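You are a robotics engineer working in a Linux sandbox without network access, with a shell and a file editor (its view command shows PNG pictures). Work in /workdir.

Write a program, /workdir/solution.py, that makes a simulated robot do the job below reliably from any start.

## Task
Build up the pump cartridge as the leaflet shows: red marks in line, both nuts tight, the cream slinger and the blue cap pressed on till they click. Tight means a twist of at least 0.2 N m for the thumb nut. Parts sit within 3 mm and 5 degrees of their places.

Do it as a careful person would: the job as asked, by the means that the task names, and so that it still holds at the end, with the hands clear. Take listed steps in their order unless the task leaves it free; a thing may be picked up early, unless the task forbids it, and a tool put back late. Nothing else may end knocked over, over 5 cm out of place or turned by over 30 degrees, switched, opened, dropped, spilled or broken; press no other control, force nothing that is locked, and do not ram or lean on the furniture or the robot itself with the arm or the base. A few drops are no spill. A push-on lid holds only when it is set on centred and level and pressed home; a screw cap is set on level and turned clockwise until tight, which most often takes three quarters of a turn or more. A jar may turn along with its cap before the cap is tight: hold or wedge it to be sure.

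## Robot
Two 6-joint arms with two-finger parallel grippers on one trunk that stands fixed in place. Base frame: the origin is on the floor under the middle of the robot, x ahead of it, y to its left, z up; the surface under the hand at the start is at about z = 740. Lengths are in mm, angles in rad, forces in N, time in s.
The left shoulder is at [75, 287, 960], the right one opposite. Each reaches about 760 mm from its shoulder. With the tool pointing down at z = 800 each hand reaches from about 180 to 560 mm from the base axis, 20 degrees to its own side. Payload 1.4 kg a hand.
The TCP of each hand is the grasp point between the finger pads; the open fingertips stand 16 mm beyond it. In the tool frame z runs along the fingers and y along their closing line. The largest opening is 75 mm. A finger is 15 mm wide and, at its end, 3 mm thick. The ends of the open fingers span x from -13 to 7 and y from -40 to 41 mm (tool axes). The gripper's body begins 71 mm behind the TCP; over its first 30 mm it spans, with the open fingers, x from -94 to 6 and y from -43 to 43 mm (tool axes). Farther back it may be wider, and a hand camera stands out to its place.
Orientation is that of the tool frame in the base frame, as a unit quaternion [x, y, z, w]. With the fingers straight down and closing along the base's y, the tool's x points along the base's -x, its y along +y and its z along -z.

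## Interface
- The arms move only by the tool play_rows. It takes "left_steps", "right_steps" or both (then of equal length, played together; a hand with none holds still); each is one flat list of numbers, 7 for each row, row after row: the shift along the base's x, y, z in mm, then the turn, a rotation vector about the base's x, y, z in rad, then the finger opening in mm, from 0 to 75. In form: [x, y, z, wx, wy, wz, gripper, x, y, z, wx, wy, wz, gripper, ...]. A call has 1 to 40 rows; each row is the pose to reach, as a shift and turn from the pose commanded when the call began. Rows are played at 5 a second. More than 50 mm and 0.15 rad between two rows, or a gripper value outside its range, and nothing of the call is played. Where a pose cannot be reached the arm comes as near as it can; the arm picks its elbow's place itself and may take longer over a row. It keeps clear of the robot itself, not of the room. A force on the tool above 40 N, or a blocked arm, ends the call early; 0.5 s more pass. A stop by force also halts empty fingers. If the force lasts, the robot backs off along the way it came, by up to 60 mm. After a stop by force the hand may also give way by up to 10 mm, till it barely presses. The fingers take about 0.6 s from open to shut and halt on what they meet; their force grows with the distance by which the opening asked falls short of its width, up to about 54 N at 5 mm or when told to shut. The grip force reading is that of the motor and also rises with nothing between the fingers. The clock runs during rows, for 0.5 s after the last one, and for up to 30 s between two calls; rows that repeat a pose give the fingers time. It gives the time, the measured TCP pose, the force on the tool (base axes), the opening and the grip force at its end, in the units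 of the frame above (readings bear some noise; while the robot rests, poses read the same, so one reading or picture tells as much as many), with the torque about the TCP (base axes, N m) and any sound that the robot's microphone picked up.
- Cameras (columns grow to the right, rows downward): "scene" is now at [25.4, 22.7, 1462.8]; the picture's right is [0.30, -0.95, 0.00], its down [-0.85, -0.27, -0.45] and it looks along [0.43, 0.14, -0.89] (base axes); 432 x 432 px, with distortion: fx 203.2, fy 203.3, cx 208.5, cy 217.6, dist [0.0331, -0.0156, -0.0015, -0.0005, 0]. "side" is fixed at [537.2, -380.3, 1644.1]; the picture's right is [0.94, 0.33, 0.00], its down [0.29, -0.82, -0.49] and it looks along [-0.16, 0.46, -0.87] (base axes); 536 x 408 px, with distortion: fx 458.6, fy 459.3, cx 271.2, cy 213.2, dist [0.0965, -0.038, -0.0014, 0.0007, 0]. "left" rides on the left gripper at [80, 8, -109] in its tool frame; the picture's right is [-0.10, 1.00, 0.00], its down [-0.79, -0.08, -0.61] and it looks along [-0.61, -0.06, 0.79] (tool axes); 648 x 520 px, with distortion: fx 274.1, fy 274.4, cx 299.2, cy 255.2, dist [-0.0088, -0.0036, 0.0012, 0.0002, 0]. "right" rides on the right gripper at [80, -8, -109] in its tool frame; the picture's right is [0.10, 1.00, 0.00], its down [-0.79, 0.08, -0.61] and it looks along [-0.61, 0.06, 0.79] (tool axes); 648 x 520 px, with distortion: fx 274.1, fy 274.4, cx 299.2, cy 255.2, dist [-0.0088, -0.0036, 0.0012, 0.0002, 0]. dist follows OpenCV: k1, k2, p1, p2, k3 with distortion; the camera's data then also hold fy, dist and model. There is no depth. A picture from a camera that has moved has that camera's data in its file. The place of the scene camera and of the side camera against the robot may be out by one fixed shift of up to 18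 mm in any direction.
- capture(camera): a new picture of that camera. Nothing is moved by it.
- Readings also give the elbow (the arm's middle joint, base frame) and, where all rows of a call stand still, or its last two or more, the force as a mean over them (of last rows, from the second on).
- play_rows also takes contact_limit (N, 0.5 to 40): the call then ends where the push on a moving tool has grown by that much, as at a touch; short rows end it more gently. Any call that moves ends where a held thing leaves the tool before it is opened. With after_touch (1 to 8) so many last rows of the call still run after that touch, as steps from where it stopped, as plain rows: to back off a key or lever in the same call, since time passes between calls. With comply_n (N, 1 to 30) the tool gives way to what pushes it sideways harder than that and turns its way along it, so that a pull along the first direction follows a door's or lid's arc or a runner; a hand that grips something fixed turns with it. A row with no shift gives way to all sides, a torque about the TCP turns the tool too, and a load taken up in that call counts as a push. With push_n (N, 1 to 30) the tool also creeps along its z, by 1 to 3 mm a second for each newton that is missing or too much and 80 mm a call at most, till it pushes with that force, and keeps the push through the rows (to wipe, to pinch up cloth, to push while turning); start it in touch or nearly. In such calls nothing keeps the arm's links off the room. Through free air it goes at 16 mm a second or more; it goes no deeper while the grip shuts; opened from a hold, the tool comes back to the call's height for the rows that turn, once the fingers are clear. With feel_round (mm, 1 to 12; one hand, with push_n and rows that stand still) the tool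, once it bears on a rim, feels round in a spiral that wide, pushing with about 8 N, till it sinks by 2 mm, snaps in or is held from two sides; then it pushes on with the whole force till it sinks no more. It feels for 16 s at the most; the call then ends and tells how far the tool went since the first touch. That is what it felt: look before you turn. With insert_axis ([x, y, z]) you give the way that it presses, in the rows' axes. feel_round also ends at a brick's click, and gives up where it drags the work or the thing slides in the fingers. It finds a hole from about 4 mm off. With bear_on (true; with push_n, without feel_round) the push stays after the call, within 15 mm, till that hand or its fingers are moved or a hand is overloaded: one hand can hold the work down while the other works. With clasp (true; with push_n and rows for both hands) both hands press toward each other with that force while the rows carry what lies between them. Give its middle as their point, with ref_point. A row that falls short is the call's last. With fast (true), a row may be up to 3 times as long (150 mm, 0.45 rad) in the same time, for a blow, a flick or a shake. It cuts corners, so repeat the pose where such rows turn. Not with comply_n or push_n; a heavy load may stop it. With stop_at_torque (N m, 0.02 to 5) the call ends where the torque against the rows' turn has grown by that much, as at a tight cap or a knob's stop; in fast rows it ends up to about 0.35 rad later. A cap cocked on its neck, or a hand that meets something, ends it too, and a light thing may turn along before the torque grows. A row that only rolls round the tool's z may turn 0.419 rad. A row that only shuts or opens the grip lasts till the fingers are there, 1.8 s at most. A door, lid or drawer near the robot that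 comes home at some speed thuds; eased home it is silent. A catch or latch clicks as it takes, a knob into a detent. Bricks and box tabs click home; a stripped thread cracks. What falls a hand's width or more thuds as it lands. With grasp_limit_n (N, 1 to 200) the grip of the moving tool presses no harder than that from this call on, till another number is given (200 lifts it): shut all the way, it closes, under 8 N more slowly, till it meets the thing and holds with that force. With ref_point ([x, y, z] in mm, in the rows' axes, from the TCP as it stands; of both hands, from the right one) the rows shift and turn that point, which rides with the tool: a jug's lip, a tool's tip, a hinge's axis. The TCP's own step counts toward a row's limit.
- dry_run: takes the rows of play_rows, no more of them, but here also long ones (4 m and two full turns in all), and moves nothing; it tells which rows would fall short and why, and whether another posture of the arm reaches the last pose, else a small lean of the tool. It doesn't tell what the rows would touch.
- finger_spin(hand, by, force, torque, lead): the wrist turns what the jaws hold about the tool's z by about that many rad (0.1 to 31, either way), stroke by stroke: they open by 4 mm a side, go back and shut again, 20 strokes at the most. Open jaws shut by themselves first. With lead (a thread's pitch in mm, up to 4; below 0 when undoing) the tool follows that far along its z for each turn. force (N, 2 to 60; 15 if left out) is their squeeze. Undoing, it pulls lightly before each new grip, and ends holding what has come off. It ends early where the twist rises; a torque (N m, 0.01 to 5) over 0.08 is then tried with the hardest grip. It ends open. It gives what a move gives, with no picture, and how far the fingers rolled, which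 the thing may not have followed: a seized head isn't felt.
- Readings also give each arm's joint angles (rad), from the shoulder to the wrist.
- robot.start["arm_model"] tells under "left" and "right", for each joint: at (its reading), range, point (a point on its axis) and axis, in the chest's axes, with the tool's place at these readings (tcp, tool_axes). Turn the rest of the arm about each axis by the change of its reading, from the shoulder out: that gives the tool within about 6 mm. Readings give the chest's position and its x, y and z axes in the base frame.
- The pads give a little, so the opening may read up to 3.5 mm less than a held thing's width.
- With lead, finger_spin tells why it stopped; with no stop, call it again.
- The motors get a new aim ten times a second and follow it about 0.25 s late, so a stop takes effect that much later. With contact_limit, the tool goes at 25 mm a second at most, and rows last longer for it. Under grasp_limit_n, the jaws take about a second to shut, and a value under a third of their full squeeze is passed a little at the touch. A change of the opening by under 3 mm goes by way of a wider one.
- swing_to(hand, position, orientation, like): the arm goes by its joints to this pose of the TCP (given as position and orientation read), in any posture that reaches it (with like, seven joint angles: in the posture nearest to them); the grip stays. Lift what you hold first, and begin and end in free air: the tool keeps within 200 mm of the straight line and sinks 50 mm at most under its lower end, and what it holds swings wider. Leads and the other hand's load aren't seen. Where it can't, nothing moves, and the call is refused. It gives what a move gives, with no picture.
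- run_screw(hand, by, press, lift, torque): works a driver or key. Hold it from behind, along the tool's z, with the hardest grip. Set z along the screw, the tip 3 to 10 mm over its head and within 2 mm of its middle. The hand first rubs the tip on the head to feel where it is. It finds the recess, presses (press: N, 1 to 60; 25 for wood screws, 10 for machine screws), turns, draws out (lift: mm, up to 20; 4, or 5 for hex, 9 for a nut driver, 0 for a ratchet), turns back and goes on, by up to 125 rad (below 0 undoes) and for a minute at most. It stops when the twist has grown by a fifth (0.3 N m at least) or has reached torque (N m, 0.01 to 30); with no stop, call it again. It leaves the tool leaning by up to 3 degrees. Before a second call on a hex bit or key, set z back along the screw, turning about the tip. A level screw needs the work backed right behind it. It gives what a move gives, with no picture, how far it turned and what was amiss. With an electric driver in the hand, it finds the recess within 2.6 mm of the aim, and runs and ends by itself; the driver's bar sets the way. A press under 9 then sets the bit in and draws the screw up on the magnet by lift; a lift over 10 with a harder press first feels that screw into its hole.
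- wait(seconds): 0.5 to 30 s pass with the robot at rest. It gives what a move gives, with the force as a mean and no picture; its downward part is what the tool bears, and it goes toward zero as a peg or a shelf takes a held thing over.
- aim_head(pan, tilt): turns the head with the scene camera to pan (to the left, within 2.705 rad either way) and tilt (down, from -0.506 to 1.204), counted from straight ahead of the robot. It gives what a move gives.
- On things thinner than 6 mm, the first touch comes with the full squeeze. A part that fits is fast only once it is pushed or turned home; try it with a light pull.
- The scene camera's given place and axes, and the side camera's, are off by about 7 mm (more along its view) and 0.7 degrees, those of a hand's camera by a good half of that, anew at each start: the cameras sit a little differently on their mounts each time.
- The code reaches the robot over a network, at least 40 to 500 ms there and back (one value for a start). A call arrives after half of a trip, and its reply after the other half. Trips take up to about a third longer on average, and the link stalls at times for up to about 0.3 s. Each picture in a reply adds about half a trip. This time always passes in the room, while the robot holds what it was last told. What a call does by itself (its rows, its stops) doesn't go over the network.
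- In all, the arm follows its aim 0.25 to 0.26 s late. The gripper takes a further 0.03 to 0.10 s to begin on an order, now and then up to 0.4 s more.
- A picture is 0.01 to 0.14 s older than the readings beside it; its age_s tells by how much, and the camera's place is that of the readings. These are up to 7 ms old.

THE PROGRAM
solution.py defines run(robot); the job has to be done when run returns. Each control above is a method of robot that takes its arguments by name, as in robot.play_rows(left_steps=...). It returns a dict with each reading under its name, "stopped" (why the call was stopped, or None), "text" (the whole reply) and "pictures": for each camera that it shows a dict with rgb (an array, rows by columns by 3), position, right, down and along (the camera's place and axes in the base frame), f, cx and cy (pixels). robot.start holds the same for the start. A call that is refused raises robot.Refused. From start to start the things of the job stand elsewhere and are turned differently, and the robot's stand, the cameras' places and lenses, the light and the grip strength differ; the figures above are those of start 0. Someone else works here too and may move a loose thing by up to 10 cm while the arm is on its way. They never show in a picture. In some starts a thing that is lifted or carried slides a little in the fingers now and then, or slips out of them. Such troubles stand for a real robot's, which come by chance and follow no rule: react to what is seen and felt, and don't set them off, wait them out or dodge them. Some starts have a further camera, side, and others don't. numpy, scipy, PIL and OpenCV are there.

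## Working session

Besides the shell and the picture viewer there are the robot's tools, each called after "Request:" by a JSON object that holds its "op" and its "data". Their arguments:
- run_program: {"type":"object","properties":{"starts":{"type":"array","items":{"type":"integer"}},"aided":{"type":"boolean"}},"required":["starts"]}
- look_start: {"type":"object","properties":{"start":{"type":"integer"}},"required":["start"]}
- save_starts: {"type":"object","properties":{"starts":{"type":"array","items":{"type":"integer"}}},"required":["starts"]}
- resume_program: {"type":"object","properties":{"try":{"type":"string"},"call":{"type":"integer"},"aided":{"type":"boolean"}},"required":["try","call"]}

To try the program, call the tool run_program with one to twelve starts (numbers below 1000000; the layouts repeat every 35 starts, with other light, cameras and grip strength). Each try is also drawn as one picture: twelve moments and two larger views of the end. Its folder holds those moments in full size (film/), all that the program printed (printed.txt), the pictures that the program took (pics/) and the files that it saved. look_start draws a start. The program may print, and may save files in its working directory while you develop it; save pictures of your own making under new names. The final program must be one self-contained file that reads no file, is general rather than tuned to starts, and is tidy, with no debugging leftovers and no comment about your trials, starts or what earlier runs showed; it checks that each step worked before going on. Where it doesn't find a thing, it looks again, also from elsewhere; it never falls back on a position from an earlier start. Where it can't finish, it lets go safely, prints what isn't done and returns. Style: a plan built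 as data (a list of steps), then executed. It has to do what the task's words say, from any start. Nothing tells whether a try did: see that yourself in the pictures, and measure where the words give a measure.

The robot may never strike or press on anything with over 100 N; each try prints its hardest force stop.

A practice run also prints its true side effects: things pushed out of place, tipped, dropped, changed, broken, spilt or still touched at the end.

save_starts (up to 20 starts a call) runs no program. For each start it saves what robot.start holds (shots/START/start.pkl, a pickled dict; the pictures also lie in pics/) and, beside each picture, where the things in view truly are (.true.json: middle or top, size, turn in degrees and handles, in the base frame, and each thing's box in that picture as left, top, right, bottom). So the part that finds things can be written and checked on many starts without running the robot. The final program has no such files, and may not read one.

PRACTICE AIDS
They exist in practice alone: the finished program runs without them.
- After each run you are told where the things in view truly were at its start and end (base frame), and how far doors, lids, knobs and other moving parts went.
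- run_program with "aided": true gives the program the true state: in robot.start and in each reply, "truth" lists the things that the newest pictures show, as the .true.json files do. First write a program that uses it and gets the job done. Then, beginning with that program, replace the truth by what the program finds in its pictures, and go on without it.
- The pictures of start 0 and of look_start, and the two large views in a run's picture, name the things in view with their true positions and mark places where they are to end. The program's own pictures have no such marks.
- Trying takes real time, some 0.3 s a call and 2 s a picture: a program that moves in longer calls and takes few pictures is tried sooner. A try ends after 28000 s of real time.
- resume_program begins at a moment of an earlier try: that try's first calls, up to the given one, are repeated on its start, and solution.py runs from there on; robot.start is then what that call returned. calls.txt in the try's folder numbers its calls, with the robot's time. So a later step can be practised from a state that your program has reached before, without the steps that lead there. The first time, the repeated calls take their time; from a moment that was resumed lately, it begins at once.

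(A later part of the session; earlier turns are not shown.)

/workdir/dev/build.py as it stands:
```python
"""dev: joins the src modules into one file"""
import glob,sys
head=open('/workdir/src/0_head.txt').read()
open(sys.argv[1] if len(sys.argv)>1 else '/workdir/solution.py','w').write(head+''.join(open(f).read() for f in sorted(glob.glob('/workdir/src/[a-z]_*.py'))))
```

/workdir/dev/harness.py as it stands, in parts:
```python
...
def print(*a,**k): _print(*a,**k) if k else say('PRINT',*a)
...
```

Request:
{"op": "run_program", "data": {"starts": [374,375,376,377,378,379,380,381,382,383,384,385]}}

```text
start 374: the program ran to its end; ended at 2054 s after 700 calls; force stops 0; side effects: none; picture: runs/047_start374/film.png
truly, at the start (base frame, mm): cartridge stand middle [369.0, 189.0, 794.0], turned -3.0 degrees; thick stator ring middle [536.0, 184.0, 751.0], turned 119.0 degrees; middle plate middle [435.0, 522.0, 760.0], turned -67.0 degrees; thin stator ring middle [324.0, 528.0, 763.0], turned -116.0 degrees; end cover middle [625.0, 504.0, 754.0], turned 145.0 degrees; tall rotor middle [594.0, 330.0, 764.0], turned -2.0 degrees; short rotor middle [256.0, 320.0, 762.0], turned 99.0 degrees; long vane middle [331.0, -90.0, 760.0], turned -90.0 degrees; short vane middle [263.0, -131.0, 748.0], turned -80.0 degrees; dowel pin middle [396.0, -90.0, 759.0], turned -90.0 degrees; clamp washer middle [396.0, -200.0, 764.0], turned -90.0 degrees; long vane middle [331.0, -145.0, 760.0], turned -90.0 degrees; short vane middle [615.0, -245.0, 748.0], turned -77.0 degrees; dowel pin middle [396.0, -145.0, 759.0], turned -90.0 degrees; clamp washer middle [396.0, -255.0, 764.0], turned -90.0 degrees; bearing bush middle [307.0, 55.0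, 748.0], turned -123.0 degrees
truly, at the end (base frame, mm): cartridge stand middle [369.0, 189.0, 794.0], turned -3.0 degrees; thick stator ring middle [370.0, 189.0, 785.0], turned -3.0 degrees; middle plate middle [370.0, 190.0, 801.0], turned -3.0 degrees; thin stator ring middle [369.0, 189.0, 814.0], turned -2.0 degrees; end cover middle [370.0, 190.0, 828.0], turned -3.0 degrees; tall rotor middle [369.0, 189.0, 789.0], turned -1.0 degrees; short rotor middle [369.0, 190.0, 828.0], turned 179.0 degrees; long vane middle [384.0, 189.0, 785.0], turned -2.0 degrees; clamp washer middle [410.0, 187.0, 836.0], turned -32.0 degrees; long vane middle [354.0, 190.0, 785.0], turned -2.0 degrees; clamp washer middle [329.0, 192.0, 836.0], turned -19.0 degrees; bearing bush middle [369.0, 190.0, 833.0], turned 158.0 degrees; exhaust valve middle [371.0, 211.0, 835.0], turned -35.0 degrees; thumb nut middle [409.0, 187.0, 847.0], turned -146.0 degrees; thumb nut middle [329.0, 191.0, 847.0], turned -170.0 degrees; gas ballast cap middle [369.0, 168.0, 838.0], turned -176.0 degrees
The cartridge is built up.

start 375: the program ran to its end; ended at 2531 s after 785 calls; force stops 0; side effects: none; picture: runs/047_start375/film.png
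truly, at the start (base frame, mm): cartridge stand middle [274.0, 169.0, 794.0], turned -6.0 degrees; thick stator ring middle [256.0, 300.0, 751.0], turned -12.0 degrees; middle plate middle [446.0, 618.0, 754.0], turned -109.0 degrees; thin stator ring middle [290.0, 570.0, 763.0], turned -97.0 degrees; end cover middle [490.0, 174.0, 746.0], turned 6.0 degrees; tall rotor middle [426.0, 85.0, 766.0], turned -174.0 degrees; short rotor middle [487.0, 424.0, 777.0], turned 23.0 degrees; long vane middle [281.0, -40.0, 760.0], turned -90.0 degrees; short vane middle [517.0, 104.0, 748.0], turned 136.0 degrees; dowel pin middle [346.0, -40.0, 759.0], turned -90.0 degrees; clamp washer middle [346.0, -150.0, 764.0], turned -90.0 degrees; long vane middle [281.0, -95.0, 760.0], turned -90.0 degrees; short vane middle [539.0, -153.0, 748.0], turned 116.0 degrees; dowel pin middle [346.0, -95.0, 759.0], turned -90.0 degrees; clamp washer middle [346.0, -205.0, 764.0], turned -90.0 degrees; bearing bush middle [389.0, 166.0, 748.0], turned -127.0 degrees
truly, at the end (base frame, mm): cartridge stand middle [274.0, 169.0, 794.0], turned -6.0 degrees; thick stator ring middle [274.0, 169.0, 785.0], turned -6.0 degrees; middle plate middle [274.0, 169.0, 801.0], turned 174.0 degrees; thin stator ring middle [274.0, 169.0, 814.0], turned -6.0 degrees; end cover middle [274.0, 169.0, 828.0], turned -6.0 degrees; tall rotor middle [274.0, 169.0, 789.0], turned -4.0 degrees; short rotor middle [274.0, 170.0, 828.0], turned -2.0 degrees; clamp washer middle [233.0, 173.0, 836.0], turned -36.0 degrees; bearing bush middle [273.0, 169.0, 833.0], turned -72.0 degrees; exhaust valve middle [275.0, 191.0, 835.0], turned -96.0 degrees; thumb nut middle [314.0, 165.0, 847.0], turned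 19.0 degrees; thumb nut middle [233.0, 174.0, 847.0], turned -33.0 degrees; gas ballast cap middle [272.0, 148.0, 838.0], turned 112.0 degrees; oil slinger middle [274.0, 170.0, 848.0], turned 147.0 degrees; small parts board middle [386.0, -125.0, 751.0], turned -90.0 degrees; castings board middle [375.0, 456.0, 747.0], turned -94.0 degrees
trying again: the tall rotor is not where it was
trying again: the tall rotor is not where it was
trying again: the slinger does not go in
trying again: the slinger does not go in
The cartridge is built up.

start 376: the program ran to its end; ended at 1678 s after 634 calls; force stops 0; side effects: none; picture: runs/047_start376/film.png
truly, at the start (base frame, mm): cartridge stand middle [341.0, 78.0, 794.0], turned 7.0 degrees; thick stator ring middle [239.0, 262.0, 759.0], turned 150.0 degrees; middle plate middle [492.0, 545.0, 760.0], turned 154.0 degrees; thin stator ring middle [259.0, 560.0, 762.0], turned 71.0 degrees; end cover middle [484.0, 421.0, 761.0], turned -38.0 degrees; tall rotor middle [528.0, 196.0, 766.0], turned -118.0 degrees; short rotor middle [259.0, 452.0, 777.0], turned 41.0 degrees; long vane middle [281.0, -90.0, 760.0], turned -90.0 degrees; short vane middle [455.0, 24.0, 748.0], turned -54.0 degrees; dowel pin middle [346.0, -90.0, 759.0], turned -90.0 degrees; clamp washer middle [346.0, -200.0, 764.0], turned -90.0 degrees; long vane middle [281.0, -145.0, 760.0], turned -90.0 degrees; short vane middle [206.0, -96.0, 748.0], turned 100.0 degrees; dowel pin middle [346.0, -145.0, 759.0], turned -90.0 degrees; clamp washer middle [346.0, -255.0, 764.0], turned -90.0 degrees; bearing bush middle [460.0, 164.0, 748.0], turned 79.0 degrees
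truly, at the end (base frame, mm): cartridge stand middle [341.0, 78.0, 794.0], turned 7.0 degrees; thick stator ring middle [342.0, 77.0, 785.0], turned 7.0 degrees; middle plate middle [341.0, 77.0, 801.0], turned -173.0 degrees; thin stator ring middle [342.0, 77.0, 814.0], turned 7.0 degrees; end cover middle [341.0, 77.0, 828.0], turned 7.0 degrees; tall rotor middle [341.0, 77.0, 789.0], turned -175.0 degrees; short rotor middle [341.0, 77.0, 828.0], turned 5.0 degrees; long vane middle [358.0, 79.0, 785.0], turned -174.0 degrees; short vane middle [356.0, 79.0, 814.0], turned 6.0 degrees; clamp washer middle [381.0, 83.0, 836.0], turned 156.0 degrees; long vane middle [326.0, 76.0, 785.0], turned 7.0 degrees; short vane middle [326.0, 76.0, 814.0], turned 5.0 degrees; clamp washer middle [301.0, 73.0, 836.0], turned 140.0 degrees; bearing bush middle [341.0, 77.0, 833.0], turned -16.0 degrees; exhaust valve middle [339.0, 98.0, 835.0], turned -59.0 degrees; thumb nut middle [301.0, 73.0, 847.0], turned -62.0 degrees
The cartridge is built up.

start 377: the program ran to its end; ended at 2115 s after 724 calls; force stops 0; side effects: none; picture: runs/047_start377/film.png
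truly, at the start (base frame, mm): cartridge stand middle [515.0, 203.0, 794.0], turned 107.0 degrees; thick stator ring middle [421.0, 558.0, 766.0], turned -36.0 degrees; middle plate middle [436.0, 702.0, 753.0], turned 4.0 degrees; thin stator ring middle [628.0, 650.0, 757.0], turned -17.0 degrees; end cover middle [467.0, 378.0, 755.0], turned 171.0 degrees; tall rotor middle [332.0, 320.0, 766.0], turned 137.0 degrees; short rotor middle [636.0, 561.0, 769.0], turned -32.0 degrees; long vane middle [381.0, 10.0, 760.0], turned -90.0 degrees; short vane middle [507.0, 88.0, 748.0], turned 158.0 degrees; dowel pin middle [446.0, 10.0, 759.0], turned -90.0 degrees; clamp washer middle [446.0, -100.0, 764.0], turned -90.0 degrees; long vane middle [381.0, -45.0, 760.0], turned -90.0 degrees; short vane middle [621.0, 142.0, 748.0], turned -31.0 degrees; dowel pin middle [446.0, -45.0, 759.0], turned -90.0 degrees; clamp washer middle [446.0, -155.0, 764.0], turned -90.0 degrees; bearing bush middle [308.0, 110.0, 748.0], turned 13.0 degrees
truly, at the end (base frame, mm): cartridge stand middle [515.0, 203.0, 794.0], turned 107.0 degrees; thick stator ring middle [515.0, 203.0, 785.0], turned 107.0 degrees; middle plate middle [515.0, 204.0, 801.0], turned -73.0 degrees; thin stator ring middle [515.0, 203.0, 814.0], turned 107.0 degrees; end cover middle [514.0, 202.0, 828.0], turned 107.0 degrees; tall rotor middle [515.0, 203.0, 789.0], turned 107.0 degrees; short rotor middle [515.0, 203.0, 828.0], turned -72.0 degrees; long vane middle [510.0, 218.0, 785.0], turned -72.0 degrees; short vane middle [510.0, 219.0, 814.0], turned -73.0 degrees; clamp washer middle [503.0, 242.0, 836.0], turned -150.0 degrees; long vane middle [520.0, 187.0, 785.0], turned -72.0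 degrees; short vane middle [520.0, 188.0, 814.0], turned 108.0 degrees; clamp washer middle [527.0, 164.0, 836.0], turned -107.0 degrees; bearing bush middle [515.0, 202.0, 833.0], turned 108.0 degrees; exhaust valve middle [494.0, 196.0, 835.0], turned 141.0 degrees; thumb nut middle [526.0, 164.0, 847.0], turned 121.0 degrees
trying again: the left arm cannot go straight there
trying again: the thumb nut does not go in
trying again: the right arm cannot go straight there
The cartridge is built up.

start 378: the program ran to its end; ended at 1969 s after 699 calls; force stops 0; side effects: none; picture: runs/047_start378/film.png
truly, at the start (base frame, mm): cartridge stand middle [360.0, 192.0, 794.0], turned -80.0 degrees; thick stator ring middle [267.0, 331.0, 751.0], turned -172.0 degrees; middle plate middle [413.0, 686.0, 745.0], turned 172.0 degrees; thin stator ring middle [279.0, 665.0, 760.0], turned 73.0 degrees; end cover middle [415.0, 464.0, 761.0], turned -95.0 degrees; tall rotor middle [501.0, 340.0, 766.0], turned -112.0 degrees; short rotor middle [522.0, 554.0, 777.0], turned 25.0 degrees; long vane middle [281.0, 10.0, 760.0], turned -90.0 degrees; short vane middle [366.0, -268.0, 748.0], turned 82.0 degrees; dowel pin middle [346.0, 10.0, 759.0], turned -90.0 degrees; clamp washer middle [346.0, -100.0, 764.0], turned -90.0 degrees; long vane middle [281.0, -45.0, 760.0], turned -90.0 degrees; short vane middle [531.0, -255.0, 748.0], turned -62.0 degrees; dowel pin middle [346.0, -45.0, 759.0], turned -90.0 degrees; clamp washer middle [346.0, -155.0, 764.0], turned -90.0 degrees; bearing bush middle [229.0, 201.0, 748.0], turned -81.0 degrees
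truly, at the end (base frame, mm): cartridge stand middle [360.0, 192.0, 794.0], turned -80.0 degrees; thick stator ring middle [360.0, 192.0, 785.0], turned -80.0 degrees; middle plate middle [360.0, 191.0, 801.0], turned 100.0 degrees; thin stator ring middle [359.0, 192.0, 814.0], turned -80.0 degrees; end cover middle [360.0, 192.0, 828.0], turned -80.0 degrees; tall rotor middle [360.0, 191.0, 789.0], turned -80.0 degrees; short rotor middle [360.0, 192.0, 828.0], turned -80.0 degrees; bearing bush middle [360.0, 192.0, 833.0], turned -173.0 degrees; exhaust valve middle [381.0, 196.0, 835.0], turned 22.0 degrees; thumb nut middle [367.0, 152.0, 847.0], turned -143.0 degrees; thumb nut middle [353.0, 232.0, 847.0], turned -96.0 degrees; gas ballast cap middle [339.0, 188.0, 838.0], turned -30.0 degrees; oil slinger middle [360.0, 192.0, 848.0], turned 172.0 degrees; small parts board middle [386.0, -75.0, 751.0], turned -90.0 degrees; castings board middle [384.0, 522.0, 747.0], turned -91.0 degrees; cartridge leaflet middle [720.0, 216.0, 873.0], turned -87.0 degrees
trying again: the short vane does not go in
trying again: the short vane does not go in
The cartridge is built up.

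start 379: the program ran to its end; ended at 1689 s after 631 calls; force stops 0; side effects: none; picture: runs/047_start379/film.png
truly, at the start (base frame, mm): cartridge stand middle [447.0, 36.0, 794.0], turned -177.0 degrees; thick stator ring middle [387.0, 184.0, 751.0], turned -73.0 degrees; middle plate middle [523.0, 559.0, 753.0], turned 0.0 degrees; thin stator ring middle [375.0, 573.0, 757.0], turned -99.0 degrees; end cover middle [465.0, 337.0, 761.0], turned -91.0 degrees; tall rotor middle [667.0, 147.0, 766.0], turned 178.0 degrees; short rotor middle [679.0, 429.0, 762.0], turned -1.0 degrees; long vane middle [381.0, -90.0, 760.0], turned -90.0 degrees; short vane middle [322.0, 64.0, 748.0], turned 153.0 degrees; dowel pin middle [446.0, -90.0, 759.0], turned -90.0 degrees; clamp washer middle [446.0, -200.0, 764.0], turned -90.0 degrees; long vane middle [381.0, -145.0, 760.0], turned -90.0 degrees; short vane middle [292.0, -92.0, 748.0], turned -161.0 degrees; dowel pin middle [446.0, -145.0, 759.0], turned -90.0 degrees; clamp washer middle [446.0, -255.0, 764.0], turned -90.0 degrees; bearing bush middle [301.0, 182.0, 748.0], turned -112.0 degrees
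truly, at the end (base frame, mm): cartridge stand middle [447.0, 36.0, 794.0], turned -177.0 degrees; thick stator ring middle [446.0, 37.0, 785.0], turned -177.0 degrees; middle plate middle [448.0, 36.0, 801.0], turned 3.0 degrees; thin stator ring middle [447.0, 36.0, 814.0], turned -176.0 degrees; end cover middle [446.0, 36.0, 828.0], turned -177.0 degrees; tall rotor middle [447.0, 36.0, 789.0], turned -177.0 degrees; short rotor middle [447.0, 36.0, 828.0], turned 4.0 degrees; long vane middle [462.0, 37.0, 785.0], turned -178.0 degrees; short vane middle [463.0, 37.0, 814.0], turned -176.0 degrees; dowel pin middle [420.0, 17.0, 775.0], turned -162.0 degrees; clamp washer middle [406.0, 34.0, 836.0], turned 153.0 degrees; long vane middle [431.0, 35.0, 785.0], turned -177.0 degrees; short vane middle [432.0, 35.0, 814.0], turned 3.0 degrees; dowel pin middle [475.0, 21.0, 775.0], turned 63.0 degrees; clamp washer middle [487.0, 39.0, 836.0], turned -100.0 degrees; bearing bush middle [446.0, 36.0, 833.0], turned -47.0 degrees
trying again: the short rotor is not where it was
trying again: the left arm fell short
trying again: the thumb nut does not come tight
The cartridge is built up.

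start 380: the program ran to its end; ended at 1867 s after 654 calls; force stops 0; side effects: none; picture: runs/047_start380/film.png
truly, at the start (base frame, mm): cartridge stand middle [491.0, 149.0, 794.0], turned -93.0 degrees; thick stator ring middle [335.0, 151.0, 751.0], turned 112.0 degrees; middle plate middle [435.0, 375.0, 760.0], turned -87.0 degrees; thin stator ring middle [279.0, 469.0, 761.0], turned -31.0 degrees; end cover middle [344.0, 299.0, 761.0], turned 107.0 degrees; tall rotor middle [524.0, 572.0, 766.0], turned -82.0 degrees; short rotor middle [615.0, 421.0, 762.0], turned -177.0 degrees; long vane middle [331.0, -90.0, 760.0], turned -90.0 degrees; short vane middle [669.0, -343.0, 748.0], turned -106.0 degrees; dowel pin middle [396.0, -90.0, 759.0], turned -90.0 degrees; clamp washer middle [396.0, -200.0, 764.0], turned -90.0 degrees; long vane middle [331.0, -145.0, 760.0], turned -90.0 degrees; short vane middle [267.0, -49.0, 748.0], turned 175.0 degrees; dowel pin middle [396.0, -145.0, 759.0], turned -90.0 degrees; clamp washer middle [396.0, -255.0, 764.0], turned -90.0 degrees; bearing bush middle [566.0, -13.0, 748.0], turned -88.0 degrees
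truly, at the end (base frame, mm): cartridge stand middle [491.0, 149.0, 794.0], turned -93.0 degrees; thick stator ring middle [490.0, 149.0, 785.0], turned -93.0 degrees; middle plate middle [490.0, 149.0, 801.0], turned -93.0 degrees; thin stator ring middle [490.0, 149.0, 814.0], turned -93.0 degrees; end cover middle [490.0, 150.0, 828.0], turned -92.0 degrees; tall rotor middle [491.0, 149.0, 789.0], turned -92.0 degrees; short rotor middle [491.0, 149.0, 828.0], turned 88.0 degrees; long vane middle [490.0, 132.0, 785.0], turned -92.0 degrees; clamp washer middle [489.0, 109.0, 836.0], turned -77.0 degrees; long vane middle [491.0, 164.0, 785.0], turned -92.0 degrees; short vane middle [490.0, 134.0, 814.0], turned 88.0 degrees; clamp washer middle [492.0, 190.0, 836.0], turned -92.0 degrees; bearing bush middle [491.0, 149.0, 833.0], turned -18.0 degrees; exhaust valve middle [512.0, 149.0, 835.0], turned 151.0 degrees; thumb nut middle [489.0, 108.0, 847.0], turned -164.0 degrees; thumb nut middle [493.0, 189.0, 847.0], turned 161.0 degrees
The cartridge is built up.

start 381: the program ran to its end; ended at 2210 s after 808 calls; force stops 0; side effects: none; picture: runs/047_start381/film.png
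truly, at the start (base frame, mm): cartridge stand middle [606.0, 229.0, 794.0], turned -9.0 degrees; thick stator ring middle [483.0, 385.0, 766.0], turned -12.0 degrees; middle plate middle [659.0, 637.0, 745.0], turned -7.0 degrees; thin stator ring middle [490.0, 543.0, 763.0], turned -113.0 degrees; end cover middle [384.0, 238.0, 746.0], turned 143.0 degrees; tall rotor middle [695.0, 348.0, 764.0], turned -13.0 degrees; short rotor middle [350.0, 363.0, 762.0], turned 82.0 degrees; long vane middle [431.0, -40.0, 760.0], turned -90.0 degrees; short vane middle [455.0, 144.0, 748.0], turned -23.0 degrees; dowel pin middle [496.0, -40.0, 759.0], turned -90.0 degrees; clamp washer middle [496.0, -150.0, 764.0], turned -90.0 degrees; long vane middle [431.0, -95.0, 760.0], turned -90.0 degrees; short vane middle [548.0, 96.0, 748.0], turned -5.0 degrees; dowel pin middle [496.0, -95.0, 759.0], turned -90.0 degrees; clamp washer middle [496.0, -205.0, 764.0], turned -90.0 degrees; bearing bush middle [652.0, -319.0, 748.0], turned 126.0 degrees
truly, at the end (base frame, mm): cartridge stand middle [563.0, 232.0, 794.0], turned -9.0 degrees; thick stator ring middle [563.0, 231.0, 785.0], turned -8.0 degrees; middle plate middle [564.0, 232.0, 801.0], turned -9.0 degrees; thin stator ring middle [563.0, 232.0, 814.0], turned -8.0 degrees; end cover middle [563.0, 232.0, 828.0], turned -8.0 degrees; tall rotor middle [563.0, 232.0, 789.0], turned -8.0 degrees; short rotor middle [562.0, 232.0, 828.0], turned -8.0 degrees; clamp washer middle [604.0, 226.0, 836.0], turned -32.0 degrees; long vane middle [579.0, 230.0, 785.0], turned -8.0 degrees; short vane middle [547.0, 234.0, 814.0], turned -8.0 degrees; clamp washer middle [523.0, 238.0, 836.0], turned -14.0 degrees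; bearing bush middle [563.0, 232.0, 833.0], turned -100.0 degrees; exhaust valve middle [514.0, 117.0, 750.0], turned 110.0 degrees; thumb nut middle [523.0, 238.0, 847.0], turned 63.0 degrees; thumb nut middle [603.0, 226.0, 847.0], turned 24.0 degrees; gas ballast cap middle [770.0, -69.0, 747.0], turned -169.0 degrees
trying again: the blue cap is not where it was
trying again: the fingers, 0.0 mm apart, missed the blue cap
trying again: no hand can get at it
trying again: no hand can get at it
trying again: no hand can get at it
trying again: no hand can get at it
trying again: no hand can get at it
trying again: no hand can get at it
trying again: no hand can get at it
Stopped: no hand can get at it. Not done: blue cap, red valve

start 382: the program ran to its end; ended at 1818 s after 665 calls; force stops 0; side effects: none; picture: runs/047_start382/film.png
truly, at the start (base frame, mm): cartridge stand middle [427.0, 248.0, 794.0], turned 104.0 degrees; thick stator ring middle [310.0, 450.0, 766.0], turned 156.0 degrees; middle plate middle [397.0, 624.0, 760.0], turned -147.0 degrees; thin stator ring middle [275.0, 573.0, 762.0], turned -96.0 degrees; end cover middle [522.0, 508.0, 761.0], turned 48.0 degrees; tall rotor middle [553.0, 321.0, 766.0], turned 79.0 degrees; short rotor middle [572.0, 614.0, 770.0], turned -75.0 degrees; long vane middle [354.0, 21.0, 760.0], turned -94.0 degrees; short vane middle [253.0, 233.0, 748.0], turned -32.0 degrees; dowel pin middle [418.0, 16.0, 759.0], turned -94.0 degrees; clamp washer middle [410.0, -94.0, 764.0], turned -94.0 degrees; long vane middle [350.0, -34.0, 760.0], turned -94.0 degrees; short vane middle [336.0, 89.0, 746.0], turned 108.0 degrees; dowel pin middle [414.0, -39.0, 759.0],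 turned -94.0 degrees; clamp washer middle [406.0, -148.0, 764.0], turned -94.0 degrees; bearing bush middle [644.0, -137.0, 748.0], turned -97.0 degrees
truly, at the end (base frame, mm): cartridge stand middle [427.0, 248.0, 794.0], turned 104.0 degrees; thick stator ring middle [427.0, 248.0, 785.0], turned 104.0 degrees; middle plate middle [427.0, 248.0, 801.0], turned 104.0 degrees; thin stator ring middle [427.0, 248.0, 814.0], turned 104.0 degrees; end cover middle [427.0, 248.0, 828.0], turned 104.0 degrees; tall rotor middle [427.0, 248.0, 789.0], turned 104.0 degrees; short rotor middle [427.0, 248.0, 828.0], turned -76.0 degrees; long vane middle [423.0, 264.0, 785.0], turned -75.0 degrees; short vane middle [423.0, 263.0, 814.0], turned 104.0 degrees; clamp washer middle [417.0, 288.0, 836.0], turned -7.0 degrees; long vane middle [431.0, 232.0, 785.0], turned -75.0 degrees; clamp washer middle [436.0, 208.0, 836.0], turned 125.0 degrees; bearing bush middle [427.0, 248.0, 833.0], turned -133.0 degrees; exhaust valve middle [406.0, 243.0, 835.0], turned -133.0 degrees; thumb nut middle [437.0, 209.0, 847.0], turned -158.0 degrees; thumb nut middle [417.0, 287.0, 847.0], turned 49.0 degrees
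trying again: something is in the way of the short vane
The cartridge is built up.

start 383: the program ran to its end; ended at 2024 s after 670 calls; force stops 0; side effects: none; picture: runs/047_start383/film.png
truly, at the start (base frame, mm): cartridge stand middle [408.0, 150.0, 794.0], turned -145.0 degrees; thick stator ring middle [350.0, 463.0, 766.0], turned 158.0 degrees; middle plate middle [487.0, 590.0, 745.0], turned 159.0 degrees; thin stator ring middle [334.0, 577.0, 758.0], turned 159.0 degrees; end cover middle [549.0, 341.0, 761.0], turned 173.0 degrees; tall rotor middle [549.0, 191.0, 766.0], turned -141.0 degrees; short rotor middle [658.0, 488.0, 762.0], turned 65.0 degrees; long vane middle [386.0, -120.0, 760.0], turned -87.0 degrees; dowel pin middle [451.0, -117.0, 759.0], turned -87.0 degrees; clamp washer middle [456.0, -227.0, 764.0], turned -87.0 degrees; long vane middle [388.0, -175.0, 760.0], turned -87.0 degrees; short vane middle [369.0, -362.0, 748.0], turned 125.0 degrees; dowel pin middle [453.0, -172.0, 759.0], turned -87.0 degrees; clamp washer middle [458.0, -281.0, 764.0], turned -87.0 degrees; bearing bush middle [534.0, 9.0, 748.0], turned 36.0 degrees; exhaust valve middle [449.0, -25.0, 750.0], turned -110.0 degrees
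truly, at the end (base frame, mm): cartridge stand middle [408.0, 150.0, 794.0], turned -145.0 degrees; thick stator ring middle [409.0, 150.0, 785.0], turned -145.0 degrees; middle plate middle [408.0, 149.0, 801.0], turned -145.0 degrees; thin stator ring middle [408.0, 149.0, 814.0], turned -145.0 degrees; end cover middle [408.0, 150.0, 828.0], turned -145.0 degrees; tall rotor middle [408.0, 150.0, 789.0], turned -144.0 degrees; short rotor middle [408.0, 149.0, 828.0], turned 37.0 degrees; clamp washer middle [441.0, 172.0, 836.0], turned -129.0 degrees; clamp washer middle [374.0, 126.0, 836.0], turned 145.0 degrees; bearing bush middle [408.0, 150.0, 833.0], turned -120.0 degrees; exhaust valve middle [420.0, 132.0, 835.0], turned -25.0 degrees; thumb nut middle [441.0, 173.0, 847.0], turned 118.0 degrees; thumb nut middle [374.0, 127.0, 847.0], turned 174.0 degrees; gas ballast cap middle [396.0, 167.0, 838.0], turned 140.0 degrees; oil slinger middle [408.0, 149.0, 848.0], turned 23.0 degrees; small parts board middle [495.0, -200.0, 751.0], turned -87.0 degrees
The cartridge is built up.

start 384: the program ran to its end; ended at 2212 s after 733 calls; force stops 0; side effects: none; picture: runs/047_start384/film.png
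truly, at the start (base frame, mm): cartridge stand middle [524.0, 68.0, 794.0], turned 125.0 degrees; thick stator ring middle [343.0, 443.0, 766.0], turned 91.0 degrees; middle plate middle [344.0, 570.0, 745.0], turned -2.0 degrees; thin stator ring middle [629.0, 449.0, 748.0], turned 23.0 degrees; end cover middle [354.0, 202.0, 746.0], turned -134.0 degrees; tall rotor middle [592.0, 207.0, 766.0], turned 163.0 degrees; short rotor middle [479.0, 311.0, 777.0], turned -104.0 degrees; long vane middle [331.0, -90.0, 760.0], turned -90.0 degrees; short vane middle [252.0, -338.0, 748.0], turned 130.0 degrees; dowel pin middle [396.0, -90.0, 759.0], turned -90.0 degrees; clamp washer middle [396.0, -200.0, 764.0], turned -90.0 degrees; long vane middle [331.0, -145.0, 760.0], turned -90.0 degrees; short vane middle [647.0, -334.0, 748.0], turned 58.0 degrees; dowel pin middle [396.0, -145.0, 759.0], turned -90.0 degrees; clamp washer middle [396.0, -255.0, 764.0], turned -90.0 degrees; bearing bush middle [260.0, -251.0, 748.0], turned -63.0 degrees
truly, at the end (base frame, mm): cartridge stand middle [500.0, 100.0, 794.0], turned 124.0 degrees; thick stator ring middle [501.0, 100.0, 785.0], turned 124.0 degrees; middle plate middle [501.0, 100.0, 801.0], turned -56.0 degrees; thin stator ring middle [500.0, 100.0, 814.0], turned 124.0 degrees; end cover middle [501.0, 100.0, 828.0], turned 124.0 degrees; tall rotor middle [500.0, 100.0, 789.0], turned 125.0 degrees; short rotor middle [500.0, 100.0, 828.0], turned 125.0 degrees; clamp washer middle [476.0, 134.0, 836.0], turned -64.0 degrees; clamp washer middle [523.0, 66.0, 836.0], turned -39.0 degrees; bearing bush middle [500.0, 100.0, 833.0], turned 73.0 degrees; exhaust valve middle [483.0, 88.0, 835.0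], turned 168.0 degrees; thumb nut middle [522.0, 67.0, 847.0], turned -12.0 degrees; thumb nut middle [477.0, 134.0, 847.0], turned 136.0 degrees; gas ballast cap middle [518.0, 112.0, 838.0], turned 146.0 degrees; oil slinger middle [500.0, 100.0, 848.0], turned 150.0 degrees; small parts board middle [436.0, -175.0, 751.0], turned -90.0 degrees
trying again: stopped in row 9 (left hand): the held thing left the tool; the commanded pose is now the measured one
trying again: stopped in row 6 (left hand): the held thing left the tool; the commanded pose is now the measured one
The cartridge is built up.

start 385: the program ran to its end; ended at 1724 s after 589 calls; force stops 0; side effects: none; picture: runs/047_start385/film.png
truly, at the start (base frame, mm): cartridge stand middle [396.0, 71.0, 794.0], turned -15.0 degrees; thick stator ring middle [267.0, 303.0, 766.0], turned -92.0 degrees; middle plate middle [440.0, 534.0, 754.0], turned 21.0 degrees; thin stator ring middle [280.0, 512.0, 760.0], turned -12.0 degrees; end cover middle [402.0, 312.0, 761.0], turned -94.0 degrees; tall rotor middle [585.0, 510.0, 766.0], turned 71.0 degrees; short rotor middle [502.0, 404.0, 777.0], turned 86.0 degrees; long vane middle [298.0, -101.0, 760.0], turned -93.0 degrees; short vane middle [619.0, -186.0, 748.0], turned 14.0 degrees; dowel pin middle [363.0, -105.0, 759.0], turned -93.0 degrees; clamp washer middle [357.0, -214.0, 764.0], turned -93.0 degrees; long vane middle [295.0, -156.0, 760.0], turned -93.0 degrees; short vane middle [224.0, -185.0, 748.0], turned 10.0 degrees; dowel pin middle [360.0, -159.0, 759.0], turned -93.0 degrees; clamp washer middle [355.0, -269.0, 764.0], turned -93.0 degrees; bearing bush middle [262.0, 91.0, 748.0],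 turned 19.0 degrees
truly, at the end (base frame, mm): cartridge stand middle [396.0, 71.0, 794.0], turned -15.0 degrees; thick stator ring middle [397.0, 71.0, 785.0], turned -15.0 degrees; middle plate middle [396.0, 71.0, 801.0], turned -15.0 degrees; thin stator ring middle [397.0, 71.0, 814.0], turned -15.0 degrees; end cover middle [396.0, 72.0, 828.0], turned -15.0 degrees; tall rotor middle [396.0, 71.0, 789.0], turned -15.0 degrees; short rotor middle [396.0, 71.0, 828.0], turned -15.0 degrees; long vane middle [380.0, 75.0, 785.0], turned -14.0 degrees; short vane middle [382.0, 75.0, 814.0], turned -15.0 degrees; clamp washer middle [357.0, 81.0, 836.0], turned 74.0 degrees; short vane middle [413.0, 67.0, 814.0], turned -16.0 degrees; clamp washer middle [436.0, 60.0, 836.0], turned 88.0 degrees; bearing bush middle [396.0, 72.0, 833.0], turned -160.0 degrees; exhaust valve middle [401.0, 93.0, 835.0], turned -71.0 degrees; thumb nut middle [357.0, 82.0, 847.0], turned 109.0 degrees; thumb nut middle [435.0, 60.0, 847.0], turned 117.0 degrees
The cartridge is built up.
```

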